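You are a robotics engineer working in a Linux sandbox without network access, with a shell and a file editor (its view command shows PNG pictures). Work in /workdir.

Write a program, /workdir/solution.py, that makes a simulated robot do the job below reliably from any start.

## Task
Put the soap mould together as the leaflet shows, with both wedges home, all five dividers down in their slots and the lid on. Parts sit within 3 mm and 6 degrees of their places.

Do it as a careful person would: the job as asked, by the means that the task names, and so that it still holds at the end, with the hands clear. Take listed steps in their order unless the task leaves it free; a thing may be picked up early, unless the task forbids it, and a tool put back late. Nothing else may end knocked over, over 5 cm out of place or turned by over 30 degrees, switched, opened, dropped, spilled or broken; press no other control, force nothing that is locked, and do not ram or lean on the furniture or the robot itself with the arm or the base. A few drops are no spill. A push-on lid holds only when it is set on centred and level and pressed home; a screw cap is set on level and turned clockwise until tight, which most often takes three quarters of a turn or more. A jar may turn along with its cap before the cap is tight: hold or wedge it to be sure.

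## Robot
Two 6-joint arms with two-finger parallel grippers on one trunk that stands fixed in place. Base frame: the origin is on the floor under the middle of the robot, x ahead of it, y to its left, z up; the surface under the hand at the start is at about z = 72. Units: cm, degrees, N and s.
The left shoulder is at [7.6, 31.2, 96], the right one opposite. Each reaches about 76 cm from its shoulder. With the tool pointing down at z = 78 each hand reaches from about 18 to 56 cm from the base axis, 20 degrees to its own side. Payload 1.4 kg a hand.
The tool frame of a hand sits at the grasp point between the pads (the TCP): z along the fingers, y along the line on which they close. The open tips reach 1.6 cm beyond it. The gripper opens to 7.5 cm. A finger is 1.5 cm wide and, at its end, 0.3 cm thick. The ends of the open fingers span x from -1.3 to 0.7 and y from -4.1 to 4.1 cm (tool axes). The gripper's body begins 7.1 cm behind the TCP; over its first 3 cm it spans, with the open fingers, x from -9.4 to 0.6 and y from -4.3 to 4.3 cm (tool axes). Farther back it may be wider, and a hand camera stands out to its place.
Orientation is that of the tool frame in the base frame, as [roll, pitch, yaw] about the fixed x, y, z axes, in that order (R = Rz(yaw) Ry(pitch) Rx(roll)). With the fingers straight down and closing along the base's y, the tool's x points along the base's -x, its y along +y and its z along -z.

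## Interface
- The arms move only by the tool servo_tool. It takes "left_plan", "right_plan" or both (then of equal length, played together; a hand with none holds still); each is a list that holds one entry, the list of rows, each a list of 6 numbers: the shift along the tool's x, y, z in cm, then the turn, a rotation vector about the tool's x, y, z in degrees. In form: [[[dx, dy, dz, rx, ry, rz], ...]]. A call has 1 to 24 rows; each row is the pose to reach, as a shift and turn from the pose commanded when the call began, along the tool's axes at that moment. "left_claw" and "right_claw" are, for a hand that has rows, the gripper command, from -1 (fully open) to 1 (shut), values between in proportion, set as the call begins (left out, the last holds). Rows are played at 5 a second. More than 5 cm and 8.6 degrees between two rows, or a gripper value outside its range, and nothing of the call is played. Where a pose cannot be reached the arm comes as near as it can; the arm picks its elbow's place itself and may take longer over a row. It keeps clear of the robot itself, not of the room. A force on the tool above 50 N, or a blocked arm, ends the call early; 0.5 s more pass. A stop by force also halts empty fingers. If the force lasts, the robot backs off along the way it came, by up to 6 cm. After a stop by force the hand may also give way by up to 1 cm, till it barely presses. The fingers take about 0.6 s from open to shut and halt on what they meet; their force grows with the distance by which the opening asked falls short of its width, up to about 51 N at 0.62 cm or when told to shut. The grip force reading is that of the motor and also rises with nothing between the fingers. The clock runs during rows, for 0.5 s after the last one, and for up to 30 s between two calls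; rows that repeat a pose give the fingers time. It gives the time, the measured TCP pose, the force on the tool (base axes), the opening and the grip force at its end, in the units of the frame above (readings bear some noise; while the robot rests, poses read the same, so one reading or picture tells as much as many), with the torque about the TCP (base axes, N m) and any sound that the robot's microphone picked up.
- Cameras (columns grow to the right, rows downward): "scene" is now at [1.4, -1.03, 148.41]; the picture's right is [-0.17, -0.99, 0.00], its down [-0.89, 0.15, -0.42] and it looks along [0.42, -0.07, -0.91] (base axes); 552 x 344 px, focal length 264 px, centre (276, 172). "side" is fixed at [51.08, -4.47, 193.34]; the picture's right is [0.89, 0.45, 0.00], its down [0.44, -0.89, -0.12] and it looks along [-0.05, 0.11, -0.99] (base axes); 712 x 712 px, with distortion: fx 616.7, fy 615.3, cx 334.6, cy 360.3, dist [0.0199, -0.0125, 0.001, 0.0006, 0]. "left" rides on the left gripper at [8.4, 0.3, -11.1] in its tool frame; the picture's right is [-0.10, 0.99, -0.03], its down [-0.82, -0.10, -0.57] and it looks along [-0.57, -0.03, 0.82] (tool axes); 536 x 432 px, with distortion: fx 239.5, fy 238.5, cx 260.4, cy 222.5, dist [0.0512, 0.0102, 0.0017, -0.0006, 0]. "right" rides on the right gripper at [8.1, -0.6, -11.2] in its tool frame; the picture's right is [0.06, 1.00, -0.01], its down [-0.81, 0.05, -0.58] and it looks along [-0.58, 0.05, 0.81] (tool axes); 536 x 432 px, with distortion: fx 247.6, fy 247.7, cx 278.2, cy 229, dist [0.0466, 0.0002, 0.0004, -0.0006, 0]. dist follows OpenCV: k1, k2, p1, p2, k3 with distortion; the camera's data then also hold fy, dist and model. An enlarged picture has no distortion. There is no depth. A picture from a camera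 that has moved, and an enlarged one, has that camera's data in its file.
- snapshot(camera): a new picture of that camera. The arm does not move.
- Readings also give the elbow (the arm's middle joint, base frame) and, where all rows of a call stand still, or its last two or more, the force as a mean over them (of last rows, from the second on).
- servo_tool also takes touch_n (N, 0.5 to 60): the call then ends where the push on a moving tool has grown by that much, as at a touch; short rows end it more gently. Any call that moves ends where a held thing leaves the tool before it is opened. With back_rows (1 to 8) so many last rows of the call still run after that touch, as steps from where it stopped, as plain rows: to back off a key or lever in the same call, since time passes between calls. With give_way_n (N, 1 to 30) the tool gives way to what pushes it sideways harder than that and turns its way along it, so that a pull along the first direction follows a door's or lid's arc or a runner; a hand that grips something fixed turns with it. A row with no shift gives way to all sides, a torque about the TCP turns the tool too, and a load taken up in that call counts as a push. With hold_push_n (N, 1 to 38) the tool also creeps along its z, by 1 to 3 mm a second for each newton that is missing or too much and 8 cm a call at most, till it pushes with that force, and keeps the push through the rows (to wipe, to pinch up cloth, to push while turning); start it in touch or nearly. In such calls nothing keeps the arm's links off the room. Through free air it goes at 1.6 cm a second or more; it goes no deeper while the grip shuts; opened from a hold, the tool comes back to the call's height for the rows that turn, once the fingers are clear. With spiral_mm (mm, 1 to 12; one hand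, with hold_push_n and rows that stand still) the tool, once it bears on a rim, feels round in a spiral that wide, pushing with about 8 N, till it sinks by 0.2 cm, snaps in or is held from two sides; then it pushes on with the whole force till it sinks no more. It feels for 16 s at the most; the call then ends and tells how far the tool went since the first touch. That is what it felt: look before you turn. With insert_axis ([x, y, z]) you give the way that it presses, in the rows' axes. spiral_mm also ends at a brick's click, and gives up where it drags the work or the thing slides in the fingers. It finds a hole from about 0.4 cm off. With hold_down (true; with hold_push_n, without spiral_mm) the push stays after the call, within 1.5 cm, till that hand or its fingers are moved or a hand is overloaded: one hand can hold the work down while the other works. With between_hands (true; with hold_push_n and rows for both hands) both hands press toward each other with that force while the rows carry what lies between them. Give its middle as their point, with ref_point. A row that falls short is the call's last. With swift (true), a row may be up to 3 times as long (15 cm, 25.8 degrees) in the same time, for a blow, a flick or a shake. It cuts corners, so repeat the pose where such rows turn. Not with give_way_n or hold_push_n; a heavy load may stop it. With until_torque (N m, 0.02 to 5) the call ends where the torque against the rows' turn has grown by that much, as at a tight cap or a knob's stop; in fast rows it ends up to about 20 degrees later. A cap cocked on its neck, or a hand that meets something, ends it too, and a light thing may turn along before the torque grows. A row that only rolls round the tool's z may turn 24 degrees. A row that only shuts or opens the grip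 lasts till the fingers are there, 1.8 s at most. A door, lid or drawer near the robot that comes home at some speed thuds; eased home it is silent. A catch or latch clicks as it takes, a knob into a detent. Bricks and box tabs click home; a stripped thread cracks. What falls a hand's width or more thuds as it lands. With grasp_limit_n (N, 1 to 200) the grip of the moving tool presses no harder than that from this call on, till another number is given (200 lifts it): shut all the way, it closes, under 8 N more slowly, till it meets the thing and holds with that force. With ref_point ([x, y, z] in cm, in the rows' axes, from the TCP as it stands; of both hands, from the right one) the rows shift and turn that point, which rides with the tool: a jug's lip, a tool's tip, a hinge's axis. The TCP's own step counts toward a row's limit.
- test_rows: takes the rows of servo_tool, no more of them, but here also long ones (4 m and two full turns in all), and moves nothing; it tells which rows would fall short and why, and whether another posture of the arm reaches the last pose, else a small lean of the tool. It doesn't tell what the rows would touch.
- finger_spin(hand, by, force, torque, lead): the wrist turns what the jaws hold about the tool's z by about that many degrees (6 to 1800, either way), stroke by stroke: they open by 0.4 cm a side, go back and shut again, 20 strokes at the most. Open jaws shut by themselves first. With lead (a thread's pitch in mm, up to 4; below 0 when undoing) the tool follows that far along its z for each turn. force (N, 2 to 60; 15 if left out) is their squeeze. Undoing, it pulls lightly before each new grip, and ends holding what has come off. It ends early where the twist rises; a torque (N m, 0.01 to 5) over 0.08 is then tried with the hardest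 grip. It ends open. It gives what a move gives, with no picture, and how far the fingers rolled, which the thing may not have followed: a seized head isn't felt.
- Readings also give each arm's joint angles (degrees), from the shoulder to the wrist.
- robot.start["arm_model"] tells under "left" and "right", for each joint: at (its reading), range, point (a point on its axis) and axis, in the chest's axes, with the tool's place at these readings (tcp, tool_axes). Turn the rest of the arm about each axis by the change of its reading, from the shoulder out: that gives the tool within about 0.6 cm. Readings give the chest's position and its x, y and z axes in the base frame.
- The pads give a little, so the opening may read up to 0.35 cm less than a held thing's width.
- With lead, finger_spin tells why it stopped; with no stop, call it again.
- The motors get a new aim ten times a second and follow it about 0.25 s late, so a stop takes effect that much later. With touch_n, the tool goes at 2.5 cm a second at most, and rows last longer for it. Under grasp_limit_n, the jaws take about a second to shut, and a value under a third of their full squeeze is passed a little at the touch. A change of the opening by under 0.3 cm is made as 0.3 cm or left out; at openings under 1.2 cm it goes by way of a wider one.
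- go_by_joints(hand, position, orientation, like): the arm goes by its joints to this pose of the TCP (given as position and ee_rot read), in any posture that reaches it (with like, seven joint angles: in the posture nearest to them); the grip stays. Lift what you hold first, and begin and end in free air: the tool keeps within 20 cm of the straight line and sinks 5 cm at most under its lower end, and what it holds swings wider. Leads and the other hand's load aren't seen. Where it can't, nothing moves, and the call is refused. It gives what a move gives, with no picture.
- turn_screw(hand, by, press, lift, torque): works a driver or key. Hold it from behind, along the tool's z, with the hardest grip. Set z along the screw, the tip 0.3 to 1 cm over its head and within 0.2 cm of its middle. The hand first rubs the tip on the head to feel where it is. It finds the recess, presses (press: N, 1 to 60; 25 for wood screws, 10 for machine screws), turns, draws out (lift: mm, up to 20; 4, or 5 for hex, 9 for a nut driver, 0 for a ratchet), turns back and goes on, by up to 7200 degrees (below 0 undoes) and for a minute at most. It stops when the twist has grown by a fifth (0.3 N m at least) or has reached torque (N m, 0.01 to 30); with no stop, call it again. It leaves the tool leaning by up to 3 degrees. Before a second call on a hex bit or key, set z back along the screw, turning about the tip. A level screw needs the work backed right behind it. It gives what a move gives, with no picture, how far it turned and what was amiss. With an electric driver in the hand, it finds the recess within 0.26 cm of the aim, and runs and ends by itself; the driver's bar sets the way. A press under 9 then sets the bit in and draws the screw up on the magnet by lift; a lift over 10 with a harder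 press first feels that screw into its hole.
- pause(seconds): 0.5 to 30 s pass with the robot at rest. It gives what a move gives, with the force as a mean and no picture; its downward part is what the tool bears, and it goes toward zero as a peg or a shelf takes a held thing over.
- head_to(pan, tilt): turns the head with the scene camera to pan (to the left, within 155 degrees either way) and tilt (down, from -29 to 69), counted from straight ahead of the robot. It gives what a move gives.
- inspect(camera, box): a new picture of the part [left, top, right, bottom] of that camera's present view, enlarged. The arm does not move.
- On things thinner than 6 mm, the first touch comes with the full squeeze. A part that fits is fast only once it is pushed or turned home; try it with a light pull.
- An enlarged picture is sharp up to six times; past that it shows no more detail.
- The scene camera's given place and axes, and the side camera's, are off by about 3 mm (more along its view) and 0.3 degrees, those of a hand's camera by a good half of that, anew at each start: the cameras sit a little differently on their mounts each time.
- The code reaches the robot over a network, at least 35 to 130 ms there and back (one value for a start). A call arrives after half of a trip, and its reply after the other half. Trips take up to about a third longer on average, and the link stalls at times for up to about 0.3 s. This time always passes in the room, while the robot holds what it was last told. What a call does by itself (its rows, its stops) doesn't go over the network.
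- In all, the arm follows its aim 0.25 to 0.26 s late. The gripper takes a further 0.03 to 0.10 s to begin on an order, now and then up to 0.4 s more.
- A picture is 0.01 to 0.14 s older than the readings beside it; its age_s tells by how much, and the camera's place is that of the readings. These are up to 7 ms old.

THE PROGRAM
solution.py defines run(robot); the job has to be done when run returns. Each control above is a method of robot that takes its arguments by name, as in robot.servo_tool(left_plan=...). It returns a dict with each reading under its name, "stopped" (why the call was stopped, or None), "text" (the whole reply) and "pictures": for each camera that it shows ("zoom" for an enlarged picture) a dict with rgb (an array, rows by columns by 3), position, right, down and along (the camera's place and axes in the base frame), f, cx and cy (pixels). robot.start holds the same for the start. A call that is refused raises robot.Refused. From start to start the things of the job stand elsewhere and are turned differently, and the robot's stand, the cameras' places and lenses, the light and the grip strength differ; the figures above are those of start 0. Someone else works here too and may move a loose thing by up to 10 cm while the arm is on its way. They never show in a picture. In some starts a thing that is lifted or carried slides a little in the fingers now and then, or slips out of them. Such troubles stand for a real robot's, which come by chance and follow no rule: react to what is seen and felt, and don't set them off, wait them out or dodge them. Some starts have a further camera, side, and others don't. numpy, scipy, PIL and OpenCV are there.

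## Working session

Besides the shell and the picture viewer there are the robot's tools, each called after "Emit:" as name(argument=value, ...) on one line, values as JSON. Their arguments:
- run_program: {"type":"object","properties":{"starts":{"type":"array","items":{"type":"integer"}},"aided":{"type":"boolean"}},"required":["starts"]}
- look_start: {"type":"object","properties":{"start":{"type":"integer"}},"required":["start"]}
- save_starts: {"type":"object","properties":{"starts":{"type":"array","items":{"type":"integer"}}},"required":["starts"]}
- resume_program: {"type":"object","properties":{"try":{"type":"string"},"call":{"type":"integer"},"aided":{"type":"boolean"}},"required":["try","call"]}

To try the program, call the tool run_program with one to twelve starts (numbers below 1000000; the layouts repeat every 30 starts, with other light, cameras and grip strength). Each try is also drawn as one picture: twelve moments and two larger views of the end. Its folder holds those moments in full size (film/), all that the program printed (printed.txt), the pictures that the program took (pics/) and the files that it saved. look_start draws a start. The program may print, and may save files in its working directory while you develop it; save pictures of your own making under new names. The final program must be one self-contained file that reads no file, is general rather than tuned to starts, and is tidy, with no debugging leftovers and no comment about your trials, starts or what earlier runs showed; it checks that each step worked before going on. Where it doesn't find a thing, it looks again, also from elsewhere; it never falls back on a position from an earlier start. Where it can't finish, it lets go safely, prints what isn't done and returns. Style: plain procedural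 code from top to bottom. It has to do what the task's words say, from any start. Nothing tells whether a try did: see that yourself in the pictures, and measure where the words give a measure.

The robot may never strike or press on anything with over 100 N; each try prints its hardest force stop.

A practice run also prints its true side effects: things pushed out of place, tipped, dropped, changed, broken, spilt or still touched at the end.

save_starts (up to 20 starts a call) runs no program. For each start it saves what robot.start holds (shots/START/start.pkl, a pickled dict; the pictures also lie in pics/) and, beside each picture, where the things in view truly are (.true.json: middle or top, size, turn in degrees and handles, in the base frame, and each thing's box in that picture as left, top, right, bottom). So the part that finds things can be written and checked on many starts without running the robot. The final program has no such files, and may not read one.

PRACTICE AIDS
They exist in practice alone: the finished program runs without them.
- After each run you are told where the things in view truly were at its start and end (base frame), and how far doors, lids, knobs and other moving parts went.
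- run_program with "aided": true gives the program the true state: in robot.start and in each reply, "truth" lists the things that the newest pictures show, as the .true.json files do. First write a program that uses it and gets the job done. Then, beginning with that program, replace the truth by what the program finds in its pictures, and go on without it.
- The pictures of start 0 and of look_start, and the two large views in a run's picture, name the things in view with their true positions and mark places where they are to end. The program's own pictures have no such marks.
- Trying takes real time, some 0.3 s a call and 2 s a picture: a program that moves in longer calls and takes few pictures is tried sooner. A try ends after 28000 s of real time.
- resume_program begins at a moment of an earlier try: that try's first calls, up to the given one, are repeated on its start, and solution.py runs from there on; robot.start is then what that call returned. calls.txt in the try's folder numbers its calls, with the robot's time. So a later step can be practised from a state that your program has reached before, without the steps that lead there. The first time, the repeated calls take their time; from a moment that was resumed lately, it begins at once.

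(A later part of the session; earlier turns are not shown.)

```bash
cd /workdir; mkdir -p tools tmp; cat > tools/summ.py <<'E'
import json,pickle,sys,numpy as np
for s in range(40):
    d=pickle.load(open(f'shots/{s}/start.pkl','rb'))
    T={}
    things=[]
    for c in ['side','scene','left','right']:
        try: t=json.load(open(f'shots/{s}/pics/000_{c}.true.json'))['things']
        except Exception as e: continue
        for x in t:
            k=(x['name'],tuple(x.get('centre',x.get('top',[0]))))
            if k not in T: T[k]=x
    print('=== start',s,list(d['pictures']), 'L',d['left_position'],'R',d['right_position'],d['head pan, tilt'],d['chest position'], 'scene',d['pictures']['scene']['position'],d['pictures']['scene']['rgb'].shape,d['pictures']['scene']['f'], d['pictures']['left']['rgb'].shape,d['pictures']['left']['f'])
    for k,x in T.items():
        print('   ',x['name'],x.get('centre'),x['size'],x['yaw'],x['tilt'],x['foot_top_z'])
E
python3 tools/summ.py > tmp/summ.txt; head -120 tmp/summ.txt; grep === tmp/summ.txt
```

```text
=== start 0 ['scene', 'right', 'left', 'side'] L [24.74, 48.23, 100.12] R [31.43, -10.93, 95.55] [-9.7, 64.9] [0.0, 0.01, 96.02] scene [  1.4   -1.03 148.41] (344, 552, 3) 263.8 (432, 536, 3) 239.5
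    slotted side [60.6, 25.6, 76.2] [21.2, 1.4, 6.1] 91.0 0 [73.1, 79.3]
    slotted side [54.8, 25.5, 76.2] [21.2, 1.4, 6.1] 91.0 0 [73.1, 79.3]
    end board [44.6, 31.7, 75.7] [1.2, 8.6, 5.0] 91.0 0 [73.1, 78.2]
    end board [44.7, 26.4, 75.7] [1.2, 8.6, 5.0] 91.0 0 [73.1, 78.2]
    divider [42.5, -17.3, 75.7] [0.3, 8.6, 5.0] 89.0 0 [73.1, 78.2]
    divider [44.7, -20.8, 75.7] [0.3, 8.6, 5.0] 91.0 0 [73.1, 78.2]
    divider [45.8, -25.5, 75.7] [0.3, 8.6, 5.0] 87.0 0 [73.1, 78.2]
    divider [44.0, -30.6, 75.7] [0.3, 8.6, 5.0] 91.0 0 [73.1, 78.2]
    divider [44.3, -36.9, 75.7] [0.3, 8.6, 5.0] 102.0 0 [73.1, 78.2]
    wedge [45.0, -3.5, 73.8] [2.3, 2.6, 4.5] 6.0 56 [71.5, 76.1]
    wedge [47.0, 22.0, 75.4] [2.3, 2.6, 4.5] -111.0 0 [73.1, 77.6]
    mould lid [64.1, -35.1, 75.1] [22.6, 11.8, 3.9] -141.0 0 [73.1, 77.1]
    roll-on deodorant [35.5, 46.4, 77.4] [4.2, 4.2, 10.7] 59.0 0 [72.0, 82.8]
    mould board [50.9, -1.0, 74.1] [79.1, 30.9, 4.1] -89.0 0 [72.0, 76.1]
    mould base [56.6, -1.0, 75.4] [23.1, 16.4, 4.5] -89.0 0 [73.1, 77.6]
=== start 1 ['scene', 'right', 'left', 'side'] L [35.91, 27.0, 94.36] R [36.1, -47.63, 94.2] [-5.4, 64.3] [-0.01, 0.0, 96.0] scene [  1.53  -0.58 148.47] (344, 552, 3) 265.7 (432, 536, 3) 254.1
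    slotted side [46.5, 26.3, 72.2] [21.2, 1.4, 6.4] 103.0 0 [69.0, 75.4]
    slotted side [40.9, 25.0, 72.2] [21.2, 1.4, 6.4] 103.0 0 [69.0, 75.4]
    end board [29.6, 28.8, 71.6] [1.2, 8.6, 5.2] 103.0 0 [69.0, 74.2]
    end board [30.8, 23.6, 71.6] [1.2, 8.6, 5.2] 103.0 0 [69.0, 74.2]
    divider [39.3, -18.9, 71.6] [0.3, 8.6, 5.2] 107.0 0 [69.0, 74.2]
    divider [40.6, -24.4, 71.6] [0.3, 8.6, 5.2] 103.0 0 [69.0, 74.2]
    divider [41.1, -30.3, 71.6] [0.3, 8.6, 5.2] 97.0 0 [69.0, 74.2]
    divider [42.4, -32.3, 71.6] [0.3, 8.6, 5.2] 103.0 0 [69.0, 74.2]
    divider [43.4, -36.2, 71.6] [0.3, 8.6, 5.2] 103.0 0 [69.0, 74.2]
    wedge [38.6, 16.2, 70.2] [2.3, 2.6, 4.6] 168.0 90 [69.0, 71.3]
    wedge [34.3, 5.5, 70.2] [2.3, 2.6, 4.6] 142.0 90 [69.0, 71.3]
    mould lid [66.8, -20.9, 70.7] [22.6, 11.8, 4.1] -95.0 5 [67.9, 73.6]
    mould leaflet [62.5, 42.3, 81.1] [42.0, 19.3, 26.5] -75.0 0 [67.9, 94.4]
    mould base [48.4, -0.5, 71.3] [23.2, 16.4, 4.6] -77.0 0 [69.0, 73.6]
    mould board [42.7, -1.9, 70.0] [79.1, 30.9, 4.2] -77.0 0 [67.9, 72.1]
=== start 2 ['scene', 'right', 'left', 'side'] L [25.6, 30.06, 101.66] R [31.08, -36.42, 95.63] [8.1, 49.5] [0.01, 0.0, 96.01] scene [  3.06   1.09 150.28] (344, 552, 3) 284.8 (432, 536, 3) 261.5
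    slotted side [55.6, 41.9, 74.6] [21.8, 1.4, 6.5] 104.0 0 [71.3, 77.8]
    slotted side [49.8, 40.5, 74.6] [21.8, 1.4, 6.5] 104.0 0 [71.3, 77.8]
    end board [38.1, 44.4, 74.0] [1.2, 8.8, 5.3] 104.0 0 [71.3, 76.7]
    end board [39.4, 39.1, 74.0] [1.2, 8.8, 5.3] 104.0 0 [71.3, 76.7]
    divider [46.5, -5.5, 74.0] [0.3, 8.8, 5.3] 106.0 0 [71.3, 76.7]
    divider [49.8, -10.2, 74.0] [0.3, 8.8, 5.3] 104.0 0 [71.3, 76.7]
    divider [50.7, -14.3, 74.0] [0.3, 8.8, 5.3] 104.0 0 [71.3, 76.7]
    divider [53.0, -16.7, 74.0] [0.3, 8.8, 5.3] 105.0 0 [71.3, 76.7]
    divider [52.1, -21.0, 74.0] [0.3, 8.8, 5.3] 111.0 0 [71.3, 76.7]
    wedge [40.7, 32.2, 73.7] [2.4, 2.7, 4.7] -76.0 0 [71.3, 76.1]
    wedge [47.6, 16.2, 72.5] [2.4, 2.7, 4.7] 156.0 90 [71.3, 73.7]
    mould lid [67.5, -4.1, 73.4] [23.3, 12.2, 4.1] 16.0 0 [71.3, 75.5]
    toothpaste tube [57.0, -40.5, 77.6] [4.6, 3.2, 15.0] -116.0 0 [70.1, 85.1]
    mould board [51.8, 12.9, 72.3] [81.4, 31.8, 4.3] -76.0 0 [70.1, 74.5]
=== start 3 ['scene', 'right', 'left', 'side'] L [26.93, 28.95, 100.7] R [39.03, -41.93, 92.84] [-6.7, 57.7] [-0.03, 0.01, 95.99] scene [  2.27  -0.81 149.22] (344, 552, 3) 229.1 (432, 536, 3) 290.8
    slotted side [58.1, 34.5, 74.0] [21.6, 1.4, 6.1] 91.0 0 [70.9, 77.1]
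    slotted side [52.2, 34.4, 74.0] [21.6, 1.4, 6.1] 91.0 0 [70.9, 77.1]
    end board [41.8, 40.6, 73.4] [1.2, 8.7, 5.0] 91.0 0 [70.9, 76.0]
    end board [41.9, 35.2, 73.4] [1.2, 8.7, 5.0] 91.0 0 [70.9, 76.0]
    divider [42.3, -8.3, 73.4] [0.3, 8.7, 5.0] 100.0 0 [70.9, 76.0]
    divider [40.7, -13.3, 73.4] [0.3, 8.7, 5.0] 91.0 0 [70.9, 76.0]
    divider [41.2, -18.7, 73.4] [0.3, 8.7, 5.0] 91.0 0 [70.9, 76.0]
    divider [39.4, -21.4, 73.4] [0.3, 8.7, 5.0] 96.0 0 [70.9, 76.0]
    divider [39.9, -25.2, 73.4] [0.3, 8.7, 5.0] 92.0 0 [70.9, 76.0]
    wedge [44.4, 31.0, 73.2] [2.4, 2.7, 4.5] -141.0 0 [70.9, 75.4]
    wedge [41.7, 22.9, 73.2] [2.4, 2.7, 4.5] -89.0 0 [70.9, 75.4]
    mould lid [62.7, -20.0, 72.9] [23.0, 12.0, 3.9] -154.0 0 [70.9, 74.8]
    cotton bud box [46.6, -46.8, 74.6] [7.0, 2.6, 9.6] 37.0 0 [69.8, 79.4]
    mould board [48.2, 7.3, 71.9] [80.5, 31.4, 4.1] -89.0 0 [69.8, 73.9]
    mould base [54.1, 7.4, 73.2] [23.6, 16.7, 4.5] -89.0 0 [70.9, 75.4]
=== start 4 ['scene', 'right', 'left', 'side'] L [37.66, 45.64, 90.68] R [33.78, -24.8, 98.76] [-18.8, 61.9] [-0.02, 0.02, 95.99] scene [  1.5   -2.08 148.74] (344, 552, 3) 279.3 (432, 536, 3) 273.7
    slotted side [63.5, 5.9, 71.6] [22.0, 1.4, 6.1] 78.0 0 [68.5, 74.7]
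    slotted side [57.7, 7.1, 71.6] [22.0, 1.4, 6.1] 78.0 0 [68.5, 74.7]
    end board [48.8, 15.7, 71.0] [1.2, 8.9, 5.0] 78.0 0 [68.5, 73.5]
    end board [47.6, 10.4, 71.0] [1.2, 8.9, 5.0] 78.0 0 [68.5, 73.5]
    divider [36.8, -36.1, 71.0] [0.3, 8.9, 5.0] 74.0 0 [68.5, 73.5]
    divider [35.3, -38.8, 71.0] [0.3, 8.9, 5.0] 78.0 0 [68.5, 73.5]
    divider [33.6, -41.4, 71.0] [0.3, 8.9, 5.0] 78.0 0 [68.5, 73.5]
    divider [32.2, -45.3, 71.0] [0.3, 8.9, 5.0] 91.0 0 [68.5, 73.5]
    divider [32.2, -49.4, 71.0] [0.3, 8.9, 5.0] 70.0 0 [68.5, 73.5]
    wedge [40.8, -16.5, 69.2] [2.4, 2.7, 4.5] -41.0 55 [66.8, 71.6]
    wedge [52.3, 4.5, 69.2] [2.4, 2.7, 4.5] 165.0 55 [66.8, 71.6]
    mould lid [54.0, -44.0, 70.5] [23.4, 12.2, 3.9] -175.0 0 [68.5, 72.4]
    mould board [47.4, -18.7, 69.5] [81.9, 32.0, 4.1] -102.0 0 [67.4, 71.5]
    mould base [53.2, -20.0, 70.8] [24.0, 17.0, 4.5] -102.0 0 [68.5, 73.0]
    cotton bud box [65.5, 30.7, 72.2] [7.0, 2.6, 9.6] 80.0 0 [67.4, 77.0]
=== start 5 ['scene', 'right', 'left', 'side'] L [25.82, 29.99, 96.04] R [39.25, -40.86, 92.56] [9.1, 58.2] [-0.0, -0.01, 95.98] scene [  2.18   1.08 149.17] (344, 552, 3) 241.8 (432, 536, 3) 269.3
    slotted side [55.4, 37.5, 73.2] [20.8, 1.3, 6.5] 100.0 0 [69.9, 76.5]
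    slotted side [49.8, 36.5, 73.2] [20.8, 1.3, 6.5] 100.0 0 [69.9, 76.5]
    end board [38.9, 40.8, 72.6] [1.1, 8.4, 5.3] 100.0 0 [69.9, 75.3]
    end board [39.8, 35.6, 72.6] [1.1, 8.4, 5.3] 100.0 0 [69.9, 75.3]
    divider [45.7, -10.0, 72.6] [0.3, 8.4, 5.3] 94.0 0 [69.9, 75.3]
    divider [46.3, -13.4, 72.6] [0.3, 8.4, 5.3] 86.0 0 [69.9, 75.3]
    divider [47.8, -15.7, 72.6] [0.3, 8.4, 5.3] 100.0 0 [69.9, 75.3]
    divider [49.5, -17.6, 72.6] [0.3, 8.4, 5.3] 92.0 0 [69.9, 75.3]
    divider [49.6, -21.6, 72.6] [0.3, 8.4, 5.3] 98.0 0 [69.9, 75.3]
    wedge [40.7, 29.1, 72.3] [2.3, 2.6, 4.7] -80.0 0 [69.9, 74.7]
    wedge [45.8, 27.0, 70.6] [2.3, 2.6, 4.7] 104.0 58 [68.3, 72.9]
    mould lid [65.7, -21.3, 72.0] [22.2, 11.6, 4.2] 127.0 0 [69.9, 74.1]
    mould board [50.3, 10.2, 70.9] [77.6, 30.3, 4.4] -80.0 0 [68.8, 73.1]
    mould base [55.9, 11.2, 72.3] [22.7, 16.1, 4.7] -80.0 0 [69.9, 74.7]
=== start 6 ['scene', 'right', 'left', 'side'] L [28.62, 42.55, 100.02] R [32.83, -21.91, 100.13] [-12.7, 45.6] [-0.01, 0.0, 95.99] scene [  3.29  -1.77 150.83] (344, 552, 3) 240.7 (432, 536, 3) 268.1
    slotted side [68.4, 6.0, 80.9] [20.6, 1.3, 6.5] 76.0 0 [77.6, 84.1]
    slotted side [62.9, 7.4, 80.9] [20.6, 1.3, 6.5] 76.0 0 [77.6, 84.1]
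    end board [54.8, 15.6, 80.3] [1.1, 8.3, 5.3] 76.0 0 [77.6, 82.9]
    end board [52.7, 7.9, 80.3] [1.1, 8.3, 5.3] 62.0 0 [77.6, 82.9]
    divider [41.5, -29.0, 80.3] [0.3, 8.3, 5.3] 78.0 0 [77.6, 82.9]
    divider [41.7, -34.0, 80.3] [0.3, 8.3, 5.3] 67.0 0 [77.6, 82.9]
    divider [42.1, -38.1, 80.3] [0.3, 8.3, 5.3] 63.0 0 [77.6, 82.9]
    divider [38.1, -40.8, 80.3] [0.3, 8.3, 5.3] 89.0 0 [77.6, 82.9]
    divider [36.2, -48.5, 80.3] [0.3, 8.3, 5.3] 84.0 0 [77.6, 82.9]
    wedge [49.2, -5.8, 78.3] [2.3, 2.5, 4.7] -108.0 58 [76.0, 80.6]
    wedge [55.4, -2.5, 78.8] [2.3, 2.5, 4.7] -142.0 90 [77.6, 79.9]
    mould lid [53.6, -49.1, 79.7] [22.0, 11.5, 4.1] -139.0 0 [77.6, 81.8]
    mould board [52.7, -16.7, 78.6] [76.9, 30.0, 4.3] -104.0 0 [76.5, 80.8]
    mould base [58.1, -18.0, 80.0] [22.5, 15.9, 4.7] -104.0 0 [77.6, 82.3]
=== start 7 ['scene', 'right', 'left', 'side'] L [36.54, 35.78, 93.15] R [39.91, -38.83, 92.68] [17.5, 48.3] [-0.0, -0.02, 95.99] scene [  2.89   2.36 150.44] (344, 552, 3) 228.7 (432, 536, 3) 276.8
    slotted side [50.0, 38.8, 73.9] [20.4, 1.3, 6.5] 104.0 0 [70.7, 77.2]
    slotted side [44.6, 37.4, 73.9] [20.4, 1.3, 6.5] 104.0 0 [70.7, 77.2]
    end board [33.7, 41.0, 73.3] [1.1, 8.2, 5.3] 104.0 0 [70.7, 76.0]
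    end board [34.9, 36.0, 73.3] [1.1, 8.2, 5.3] 104.0 0 [70.7, 76.0]
    divider [43.8, -4.2, 73.3] [0.3, 8.2, 5.3] 115.0 0 [70.7, 76.0]
    divider [45.1, -8.7, 73.3] [0.3, 8.2, 5.3] 103.0 0 [70.7, 76.0]
    divider [44.9, -12.0, 73.3] [0.3, 8.2, 5.3] 97.0 0 [70.7, 76.0]
    divider [45.8, -16.4, 73.3] [0.3, 8.2, 5.3] 98.0 0 [70.7, 76.0]
    divider [47.9, -19.8, 73.3] [0.3, 8.2, 5.3] 93.0 0 [70.7, 76.0]
    wedge [36.2, 29.6, 73.1] [2.2, 2.5, 4.7] -76.0 0 [70.7, 75.4]
=== start 0 ['scene', 'right', 'left', 'side'] L [24.74, 48.23, 100.12] R [31.43, -10.93, 95.55] [-9.7, 64.9] [0.0, 0.01, 96.02] scene [  1.4   -1.03 148.41] (344, 552, 3) 263.8 (432, 536, 3) 239.5
=== start 1 ['scene', 'right', 'left', 'side'] L [35.91, 27.0, 94.36] R [36.1, -47.63, 94.2] [-5.4, 64.3] [-0.01, 0.0, 96.0] scene [  1.53  -0.58 148.47] (344, 552, 3) 265.7 (432, 536, 3) 254.1
=== start 2 ['scene', 'right', 'left', 'side'] L [25.6, 30.06, 101.66] R [31.08, -36.42, 95.63] [8.1, 49.5] [0.01, 0.0, 96.01] scene [  3.06   1.09 150.28] (344, 552, 3) 284.8 (432, 536, 3) 261.5
=== start 3 ['scene', 'right', 'left', 'side'] L [26.93, 28.95, 100.7] R [39.03, -41.93, 92.84] [-6.7, 57.7] [-0.03, 0.01, 95.99] scene [  2.27  -0.81 149.22] (344, 552, 3) 229.1 (432, 536, 3) 290.8
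=== start 4 ['scene', 'right', 'left', 'side'] L [37.66, 45.64, 90.68] R [33.78, -24.8, 98.76] [-18.8, 61.9] [-0.02, 0.02, 95.99] scene [  1.5   -2.08 148.74] (344, 552, 3) 279.3 (432, 536, 3) 273.7
=== start 5 ['scene', 'right', 'left', 'side'] L [25.82, 29.99, 96.04] R [39.25, -40.86, 92.56] [9.1, 58.2] [-0.0, -0.01, 95.98] scene [  2.18   1.08 149.17] (344, 552, 3) 241.8 (432, 536, 3) 269.3
=== start 6 ['scene', 'right', 'left', 'side'] L [28.62, 42.55, 100.02] R [32.83, -21.91, 100.13] [-12.7, 45.6] [-0.01, 0.0, 95.99] scene [  3.29  -1.77 150.83] (344, 552, 3) 240.7 (432, 536, 3) 268.1
=== start 7 ['scene', 'right', 'left', 'side'] L [36.54, 35.78, 93.15] R [39.91, -38.83, 92.68] [17.5, 48.3] [-0.0, -0.02, 95.99] scene [  2.89   2.36 150.44] (344, 552, 3) 228.7 (432, 536, 3) 276.8
=== start 8 ['scene', 'right', 'left', 'side'] L [25.61, 47.05, 96.78] R [31.15, -12.09, 96.96] [-11.2, 53.2] [-0.0, 0.0, 95.99] scene [  2.65  -1.44 149.79] (344, 552, 3) 209.8 (432, 536, 3) 238.7
=== start 9 ['scene', 'right', 'left', 'side'] L [29.85, 40.1, 98.19] R [28.27, -27.57, 99.66] [-24.3, 62.8] [0.01, 0.02, 95.98] scene [  1.17  -2.61 148.64] (344, 552, 3) 228.9 (432, 536, 3) 280.0
=== start 10 ['scene', 'right', 'left', 'side'] L [30.08, 25.86, 102.6] R [32.31, -8.14, 95.58] [-7.9, 61.8] [0.01, 0.01, 96.0] scene [  1.8   -0.89 148.75] (344, 552, 3) 224.1 (432, 536, 3) 262.2
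=== start 11 ['scene', 'right', 'left', 'side'] L [26.89, 45.51, 98.2] R [29.16, -16.24, 98.29] [-8.3, 54.3] [0.0, 0.0, 95.97] scene [  2.6   -1.05 149.64] (344, 552, 3) 270.5 (432, 536, 3) 221.3
=== start 12 ['scene', 'right', 'left', 'side'] L [35.58, 25.19, 96.17] R [31.91, -10.02, 96.23] [0.3, 56.6] [0.0, -0.0, 95.98] scene [2.4400e+00 4.0000e-02 1.4937e+02] (344, 552, 3) 262.7 (432, 536, 3) 285.5
=== start 13 ['scene', 'right', 'left', 'side'] L [24.05, 48.61, 101.73] R [31.27, -11.53, 98.57] [0.6, 52.9] [-0.0, -0.0, 96.01] scene [2.8300e+00 8.0000e-02 1.4984e+02] (344, 552, 3) 250.5 (432, 536, 3) 275.7
=== start 14 ['scene', 'right', 'left', 'side'] L [36.36, 47.07, 93.96] R [27.95, -18.28, 101.93] [-14.9, 57.1] [0.01, 0.02, 95.99] scene [  2.15  -1.79 149.29] (344, 552, 3) 269.1 (432, 536, 3) 245.9
=== start 15 ['scene', 'right', 'left', 'side'] L [32.38, 8.09, 92.35] R [34.12, -19.95, 97.45] [-16.4, 56.5] [-0.01, -0.0, 96.01] scene [  2.17  -2.   149.37] (344, 552, 3) 253.2 (432, 536, 3) 291.0
=== start 16 ['scene', 'right', 'left', 'side'] L [32.65, 22.2, 97.66] R [27.04, -4.47, 97.94] [-4.1, 61.6] [0.0, -0.0, 95.99] scene [  1.86  -0.47 148.77] (344, 552, 3) 257.5 (432, 536, 3) 279.2
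=== start 17 ['scene', 'right', 'left', 'side'] L [20.56, 51.86, 101.27] R [29.97, -39.78, 97.1] [9.5, 58.9] [0.0, 0.01, 96.02] scene [  2.1    1.12 149.08] (344, 552, 3) 236.2 (432, 536, 3) 256.4
=== start 18 ['scene', 'right', 'left', 'side'] L [35.14, 18.28, 96.22] R [32.0, -9.16, 91.61] [-10.2, 56.5] [-0.0, -0.0, 95.99] scene [  2.34  -1.26 149.37] (344, 552, 3) 284.2 (432, 536, 3) 244.5
=== start 19 ['scene', 'right', 'left', 'side'] L [36.24, 16.17, 92.75] R [35.25, -17.57, 92.71] [-14.2, 61.0] [-0.0, -0.0, 96.01] scene [  1.75  -1.61 148.84] (344, 552, 3) 281.9 (432, 536, 3) 273.3
=== start 20 ['scene', 'right', 'left', 'side'] L [34.63, 19.14, 95.59] R [31.19, -11.72, 98.41] [-7.2, 60.3] [0.02, 0.0, 96.0] scene [  1.98  -0.83 148.93] (344, 552, 3) 256.3 (432, 536, 3) 230.9
=== start 21 ['scene', 'right', 'left', 'side'] L [30.18, 14.26, 100.14] R [32.79, -52.36, 94.79] [-13.4, 61.4] [0.01, 0.01, 96.0] scene [  1.73  -1.51 148.8 ] (344, 552, 3) 245.8 (432, 536, 3) 221.8
=== start 22 ['scene', 'right', 'left', 'side'] L [30.65, 34.59, 93.88] R [40.35, -37.19, 93.25] [24.6, 46.7] [-0.0, -0.01, 95.97] scene [  2.67   3.32 150.66] (344, 552, 3) 205.9 (432, 536, 3) 247.2
=== start 23 ['scene', 'right', 'left', 'side'] L [33.5, 21.87, 98.05] R [31.16, -11.82, 97.69] [1.5, 55.0] [-0.01, 0.0, 96.0] scene [  2.61   0.19 149.56] (344, 552, 3) 226.5 (432, 536, 3) 241.6
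=== start 24 ['scene', 'right', 'left', 'side'] L [26.37, 45.83, 97.08] R [30.43, -13.77, 97.27] [-10.2, 49.0] [0.01, -0.01, 95.99] scene [  3.06  -1.38 150.34] (344, 552, 3) 283.6 (432, 536, 3) 258.2
=== start 25 ['scene', 'right', 'left', 'side'] L [35.12, 35.24, 92.86] R [39.07, -41.97, 93.03] [6.3, 58.6] [-0.01, 0.01, 95.99] scene [  2.19   0.76 149.13] (344, 552, 3) 230.4 (432, 536, 3) 291.6
=== start 26 ['scene', 'right', 'left', 'side'] L [29.21, 34.07, 100.9] R [39.85, -39.14, 89.45] [5.8, 63.2] [0.0, -0.01, 96.0] scene [  1.66   0.63 148.6 ] (344, 552, 3) 267.8 (432, 536, 3) 270.9
=== start 27 ['scene', 'right', 'left', 'side'] L [32.22, 22.32, 98.58] R [27.98, -43.29, 101.12] [-1.2, 52.8] [0.01, -0.0, 95.98] scene [  2.83  -0.16 149.84] (344, 552, 3) 281.6 (432, 536, 3) 243.1
=== start 28 ['scene', 'right', 'left', 'side'] L [32.51, 22.37, 101.53] R [36.26, -47.25, 94.42] [4.3, 61.0] [0.0, 0.01, 96.0] scene [  1.93   0.5  148.84] (344, 552, 3) 285.6 (432, 536, 3) 255.6
=== start 29 ['scene', 'right', 'left', 'side'] L [29.33, 16.04, 99.94] R [25.82, -8.58, 99.92] [-1.1, 58.9] [-0.0, -0.0, 96.01] scene [ 2.1900e+00 -1.2000e-01  1.4909e+02] (344, 552, 3) 230.5 (432, 536, 3) 278.9
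=== start 30 ['scene', 'right', 'left', 'side'] L [24.54, 48.44, 95.56] R [27.52, -44.44, 99.12] [-1.3, 57.4] [-0.01, -0.0, 96.0] scene [  2.36  -0.15 149.27] (344, 552, 3) 216.7 (432, 536, 3) 233.2
=== start 31 ['scene', 'right', 'left', 'side'] L [31.77, 24.29, 96.72] R [36.21, -47.84, 91.05] [-13.5, 62.9] [0.01, 0.02, 96.02] scene [  1.56  -1.47 148.63] (344, 552, 3) 213.1 (432, 536, 3) 289.3
=== start 32 ['scene', 'right', 'left', 'side'] L [38.19, 37.56, 93.86] R [39.75, -39.21, 93.34] [25.4, 49.7] [0.0, 0.0, 96.0] scene [  2.38   3.31 150.25] (344, 552, 3) 284.2 (432, 536, 3) 284.6
=== start 33 ['scene', 'right', 'left', 'side'] L [29.16, 26.99, 95.37] R [26.99, -0.3, 93.31] [20.2, 51.9] [0.0, 0.0, 96.0] scene [  2.46   2.6  149.96] (344, 552, 3) 237.7 (432, 536, 3) 234.8
=== start 34 ['scene', 'right', 'left', 'side'] L [29.62, 41.15, 98.92] R [33.95, -24.34, 101.09] [-8.7, 52.7] [0.01, -0.02, 96.01] scene [  2.75  -1.12 149.85] (344, 552, 3) 226.7 (432, 536, 3) 233.3
=== start 35 ['scene', 'right', 'left', 'side'] L [29.08, 26.87, 102.44] R [27.34, 1.74, 94.65] [6.6, 57.4] [-0.0, -0.0, 96.0] scene [  2.3    0.8  149.26] (344, 552, 3) 239.8 (432, 536, 3) 261.3
=== start 36 ['scene', 'right', 'left', 'side'] L [28.57, 42.56, 100.01] R [32.3, -22.69, 100.13] [-14.7, 54.6] [0.01, -0.0, 96.0] scene [  2.41  -1.84 149.61] (344, 552, 3) 275.4 (432, 536, 3) 245.8
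=== start 37 ['scene', 'right', 'left', 'side'] L [28.44, 27.46, 96.88] R [39.96, -38.85, 92.65] [9.5, 58.9] [-0.01, -0.02, 96.0] scene [  2.09   1.13 149.09] (344, 552, 3) 259.4 (432, 536, 3) 290.0
=== start 38 ['scene', 'right', 'left', 'side'] L [25.62, 47.07, 96.76] R [25.66, -9.12, 102.07] [-5.1, 56.7] [0.01, 0.02, 96.0] scene [  2.4   -0.63 149.35] (344, 552, 3) 282.2 (432, 536, 3) 264.5
=== start 39 ['scene', 'right', 'left', 'side'] L [33.21, 5.04, 92.65] R [33.08, -31.06, 92.68] [-11.5, 68.8] [0.0, -0.02, 96.0] scene [  0.88  -1.12 148.02] (344, 552, 3) 211.7 (432, 536, 3) 278.9
```

```bash
cd /workdir; cat > tools/topview.py <<'E'
import json,pickle,sys,numpy as np,cv2
def things(s):
    T={}
    for c in ['side','scene','left','right']:
        try: t=json.load(open(f'shots/{s}/pics/000_{c}.true.json'))['things']
        except Exception as e: continue
        for x in t:
            k=(x['name'],tuple(x.get('centre',x.get('top',[0]))))
            if k not in T: T[k]=x
    return list(T.values())
def proj(p,P):
    d=P-p['position']
    x=d@p['right'];y=d@p['down'];z=d@p['along']
    x=x/z;y=y/z
    if 'dist' in p:
        k1,k2,p1,p2,k3=p['dist'];r=x*x+y*y
        f=1+k1*r+k2*r*r+k3*r**3
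        x,y=x*f+2*p1*x*y+p2*(r+2*x*x),y*f+p1*(r+2*y*y)+2*p2*x*y
    return np.stack([x*p['f']+p['cx'],y*p.get('fy',p['f'])+p['cy']],-1)
def top(s,cam='side',ppc=8):
    d=pickle.load(open(f'shots/{s}/start.pkl','rb'));p=d['pictures'][cam]
    T=things(s);b=[t for t in T if t['name']=='mould board']
    b=b[0]
    a=np.radians(b['yaw']);u=np.array([np.cos(a),np.sin(a),0]);v=np.array([-np.sin(a),np.cos(a),0])
    c=np.array(b['centre']);c[2]=b['foot_top_z'][0]+3
    U,V=np.meshgrid(np.arange(-48,48,1/ppc),np.arange(26,-20,-1/ppc))
    q=proj(p,c+U[...,None]*u+V[...,None]*v).astype(np.float32)
    im=cv2.remap(p['rgb'],q[...,0],q[...,1],cv2.INTER_CUBIC)
    cv2.putText(im,f"{s} {b['centre']} {b['yaw']}",(5,20),0,0.6,(255,0,0),2)
    return im
if __name__=='__main__':
    S=list(map(int,sys.argv[2:]))
    ims=[]
    for s in S:
        try: ims.append(top(s))
        except Exception as e: print(s,e); ims.append(ims[-1]*0)
    rows=[np.hstack(ims[i:i+2]) for i in range(0,len(ims),2)]
    cv2.imwrite(sys.argv[1],np.vstack(rows)[...,::-1])
E
python3 tools/topview.py tmp/a.png 0 1 2 3 4 5 6 7; python3 tools/topview.py tmp/b.png 8 9 10 11 12 13 14 15; grep -E "wedge|lid|===" tmp/summ.txt | cut -c1-90 | awk '{printf "%s%s", ($1=="==="?"\n"$3":":" | "), ($1=="==="?"":$0)}' | sed 's/  */ /g; s/\[[0-9.]*, [0-9.]*\]//g' | cut -c1-220
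```

```text
0: | wedge [45.0, -3.5, 73.8] [2.3, 2.6, 4.5] 6.0 56  | wedge [47.0, 22.0, 75.4] [2.3, 2.6, 4.5] -111.0 0  | mould lid [64.1, -35.1, 75.1] [22.6, 11.8, 3.9] -141.0 0 
1: | wedge [38.6, 16.2, 70.2] [2.3, 2.6, 4.6] 168.0 90  | wedge [34.3, 5.5, 70.2] [2.3, 2.6, 4.6] 142.0 90  | mould lid [66.8, -20.9, 70.7] [22.6, 11.8, 4.1] -95.0 5 
2: | wedge [40.7, 32.2, 73.7] [2.4, 2.7, 4.7] -76.0 0  | wedge [47.6, 16.2, 72.5] [2.4, 2.7, 4.7] 156.0 90  | mould lid [67.5, -4.1, 73.4] [23.3, 12.2, 4.1] 16.0 0 
3: | wedge [44.4, 31.0, 73.2] [2.4, 2.7, 4.5] -141.0 0  | wedge [41.7, 22.9, 73.2] [2.4, 2.7, 4.5] -89.0 0  | mould lid [62.7, -20.0, 72.9] [23.0, 12.0, 3.9] -154.0 0 
4: | wedge [40.8, -16.5, 69.2] [2.4, 2.7, 4.5] -41.0 55  | wedge [52.3, 4.5, 69.2] [2.4, 2.7, 4.5] 165.0 55  | mould lid [54.0, -44.0, 70.5] [23.4, 12.2, 3.9] -175.0 0 
5: | wedge [40.7, 29.1, 72.3] [2.3, 2.6, 4.7] -80.0 0  | wedge [45.8, 27.0, 70.6] [2.3, 2.6, 4.7] 104.0 58  | mould lid [65.7, -21.3, 72.0] [22.2, 11.6, 4.2] 127.0 0 
6: | wedge [49.2, -5.8, 78.3] [2.3, 2.5, 4.7] -108.0 58  | wedge [55.4, -2.5, 78.8] [2.3, 2.5, 4.7] -142.0 90  | mould lid [53.6, -49.1, 79.7] [22.0, 11.5, 4.1] -139.0 0 
7: | wedge [36.2, 29.6, 73.1] [2.2, 2.5, 4.7] -76.0 0  | wedge [42.2, 26.7, 71.8] [2.2, 2.5, 4.7] -151.0 90  | mould lid [68.1, -16.6, 72.6] [21.8, 11.4, 4.1] 134.0 5 
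8: | wedge [48.7, 9.6, 75.5] [2.2, 2.5, 4.8] 100.0 90  | wedge [44.4, 8.1, 76.8] [2.2, 2.5, 4.8] -93.0 0  | mould lid [55.3, -31.6, 76.5] [21.7, 11.3, 4.2] 78.0 0 
9: | wedge [37.0, 0.1, 72.5] [2.3, 2.6, 4.4] -101.0 0  | wedge [41.7, -3.2, 70.9] [2.3, 2.6, 4.4] -154.0 55  | mould lid [42.3, -56.4, 72.2] [22.9, 12.0, 3.9] 166.0 0 
10: | wedge [38.3, 15.2, 74.2] [2.3, 2.6, 4.6] -147.0 90  | wedge [37.0, 22.2, 74.2] [2.3, 2.6, 4.6] -64.0 90  | mould lid [53.2, -30.3, 75.1] [22.2, 11.6, 4.1] 91.0 0 
11: | wedge [55.0, 9.1, 77.0] [2.2, 2.5, 4.5] 168.0 90  | wedge [47.7, -10.6, 77.0] [2.2, 2.5, 4.5] -24.0 90  | mould lid [67.0, -46.5, 77.5] [21.9, 11.5, 3.9] 81.0 5 
12: | wedge [42.3, 19.4, 76.1] [2.4, 2.7, 4.8] -87.0 0  | wedge [42.7, 8.0, 74.9] [2.4, 2.7, 4.8] -37.0 90  | mould lid [58.3, -26.4, 75.8] [23.2, 12.1, 4.2] -89.0 0 
13: | wedge [49.4, 17.9, 78.4] [2.4, 2.7, 4.7] -88.0 0  | wedge [53.7, 19.9, 77.2] [2.4, 2.7, 4.7] 24.0 90  | mould lid [73.2, -28.4, 78.1] [23.1, 12.0, 4.1] -32.0 0 
14: | wedge [52.0, 1.6, 72.5] [2.3, 2.5, 4.7] -59.0 90  | wedge [43.2, -19.9, 72.5] [2.3, 2.5, 4.7] -177.0 90  | mould lid [60.7, -47.6, 73.4] [22.0, 11.5, 4.1] 100.0 7 
15: | wedge [49.6, -11.3, 70.8] [2.3, 2.6, 4.8] 124.0 90  | wedge [49.2, -1.2, 72.1] [2.3, 2.6, 4.8] -95.0 0  | mould lid [64.4, -52.6, 71.5] [22.3, 11.6, 4.2] -7.0 5 
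16: | wedge [42.0, 21.4, 72.8] [2.3, 2.5, 4.5] -44.0 90  | wedge [36.9, 9.3, 72.8] [2.3, 2.5, 4.5] -153.0 90  | mould lid [51.9, -30.3, 73.7] [22.0, 11.5, 4.0] -166.0 0 
17: | wedge [52.5, 23.7, 74.4] [2.3, 2.6, 4.7] -83.0 0  | wedge [55.2, 31.1, 73.2] [2.3, 2.6, 4.7] 96.0 90  | mould lid [77.8, -16.4, 73.9] [22.3, 11.7, 4.1] 25.0 5 
18: | wedge [57.2, 11.8, 69.8] [2.4, 2.7, 4.6] 28.0 56  | wedge [50.7, 3.5, 69.8] [2.4, 2.7, 4.6] 136.0 56  | mould lid [60.4, -34.5, 71.1] [23.2, 12.1, 4.0] -1.0 0 
19: | wedge [46.5, 11.6, 71.4] [2.2, 2.5, 4.5] 119.0 90  | wedge [38.5, -2.6, 71.4] [2.2, 2.5, 4.5] 109.0 90  | mould lid [48.0, -35.8, 72.2] [21.7, 11.3, 4.0] 78.0 0 
20: | wedge [45.9, 16.1, 70.2] [2.4, 2.7, 4.7] -38.0 90  | wedge [44.8, 9.2, 71.3] [2.4, 2.7, 4.7] -133.0 0  | mould lid [61.4, -40.4, 71.0] [23.4, 12.2, 4.1] -62.0 0 
21: | wedge [38.9, 11.0, 74.4] [2.3, 2.6, 4.6] -93.0 0  | wedge [44.1, 13.0, 73.2] [2.3, 2.6, 4.6] -111.0 90  | mould lid [55.4, -45.2, 74.0] [22.2, 11.6, 4.0] -60.0 5 
22: | wedge [35.7, 34.2, 73.7] [2.4, 2.7, 4.6] -75.0 0  | wedge [39.8, 15.2, 72.6] [2.4, 2.7, 4.6] 36.0 90  | mould lid [70.8, -5.7, 73.3] [23.3, 12.2, 4.1] -38.0 5 
23: | wedge [55.5, 13.1, 76.3] [2.2, 2.5, 4.8] 117.0 90  | wedge [50.1, 12.0, 77.5] [2.2, 2.5, 4.8] -90.0 0  | mould lid [62.7, -29.2, 77.2] [21.7, 11.3, 4.2] -95.0 0 
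24: | wedge [44.5, 11.1, 77.1] [2.4, 2.7, 4.6] -98.0 0  | wedge [48.8, 4.1, 75.5] [2.4, 2.7, 4.6] 78.0 56  | mould lid [58.6, -42.2, 76.8] [23.4, 12.2, 4.0] -9.0 0 
25: | wedge [45.3, 26.9, 72.6] [2.4, 2.6, 4.5] -96.0 0  | wedge [50.1, 26.5, 71.1] [2.4, 2.6, 4.5] 50.0 55  | mould lid [68.3, -16.6, 72.4] [23.0, 12.0, 3.9] 27.0 0 
26: | wedge [37.8, 19.4, 68.6] [2.2, 2.5, 4.7] 109.0 90  | wedge [41.6, 29.3, 68.6] [2.2, 2.5, 4.7] 173.0 90  | mould lid [62.8, -15.1, 69.6] [21.9, 11.4, 4.1] -22.0 0 
27: | wedge [56.5, 19.3, 77.2] [2.2, 2.5, 4.6] 136.0 90  | wedge [51.8, 1.3, 77.2] [2.2, 2.5, 4.6] -84.0 90  | mould lid [69.3, -31.4, 78.1] [21.8, 11.4, 4.0] 167.0 0 
28: | wedge [39.6, 18.5, 70.6] [2.3, 2.6, 4.6] -89.0 90  | wedge [34.8, 7.2, 70.6] [2.3, 2.6, 4.6] -9.0 90  | mould lid [65.2, -30.5, 71.3] [22.5, 11.8, 4.0] 121.0 5 
29: | wedge [50.2, 20.1, 70.9] [2.3, 2.6, 4.7] 105.0 90  | wedge [42.3, -4.3, 70.9] [2.3, 2.6, 4.7] 12.0 90  | mould lid [53.7, -34.2, 71.8] [22.9, 12.0, 4.1] 89.0 0 
30: | wedge [45.0, -3.6, 73.8] [2.3, 2.6, 4.5] 6.0 56  | wedge [47.0, 22.0, 75.4] [2.3, 2.6, 4.5] -111.0 0  | mould lid [64.1, -35.1, 75.1] [22.6, 11.8, 3.9] -141.0 0 
31: | wedge [38.6, 16.2, 70.2] [2.3, 2.6, 4.6] 168.0 90  | wedge [34.3, 5.5, 70.2] [2.3, 2.6, 4.6] 142.0 90  | mould lid [66.8, -20.9, 70.7] [22.6, 11.8, 4.1] -95.0 5 
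32: | wedge [40.7, 32.2, 73.7] [2.4, 2.7, 4.7] -76.0 0  | wedge [47.6, 16.2, 72.5] [2.4, 2.7, 4.7] 156.0 90  | mould lid [67.5, -4.1, 73.4] [23.3, 12.2, 4.1] 16.0 0 
33: | wedge [44.4, 31.0, 73.2] [2.4, 2.7, 4.5] -141.0 0  | wedge [41.7, 22.9, 73.2] [2.4, 2.7, 4.5] -89.0 0  | mould lid [62.7, -20.0, 72.9] [23.0, 12.0, 3.9] -154.0 0 
34: | wedge [40.9, -16.5, 69.2] [2.4, 2.7, 4.5] -41.0 55  | wedge [52.2, 4.3, 69.2] [2.4, 2.7, 4.5] 165.0 55  | mould lid [54.0, -44.0, 70.5] [23.4, 12.2, 3.9] -175.0 0 
35: | wedge [40.7, 29.1, 72.3] [2.3, 2.6, 4.7] -80.0 0  | wedge [45.7, 27.0, 70.6] [2.3, 2.6, 4.7] 102.0 58  | mould lid [65.7, -21.3, 72.0] [22.2, 11.6, 4.2] 127.0 0 
36: | wedge [49.1, -5.8, 78.3] [2.3, 2.5, 4.7] -109.0 58  | wedge [55.4, -2.5, 78.8] [2.3, 2.5, 4.7] -142.0 90  | mould lid [53.6, -49.1, 79.7] [22.0, 11.5, 4.1] -139.0 0 
37: | wedge [36.2, 29.6, 73.1] [2.2, 2.5, 4.7] -76.0 0  | wedge [42.2, 26.7, 71.8] [2.2, 2.5, 4.7] -151.0 90  | mould lid [68.1, -16.6, 72.6] [21.8, 11.4, 4.1] 134.0 5 
38: | wedge [48.7, 9.6, 75.5] [2.2, 2.5, 4.8] 100.0 90  | wedge [44.4, 8.1, 76.8] [2.2, 2.5, 4.8] -93.0 0  | mould lid [55.3, -31.6, 76.5] [21.7, 11.3, 4.2] 78.0 0 
39: | wedge [37.0, 0.1, 72.5] [2.3, 2.6, 4.4] -101.0 0  | wedge [42.4, -2.8, 70.9] [2.3, 2.6, 4.4] -179.0 55  | mould lid [42.3, -56.4, 72.2] [22.9, 12.0, 3.9] 166.0 0 
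```

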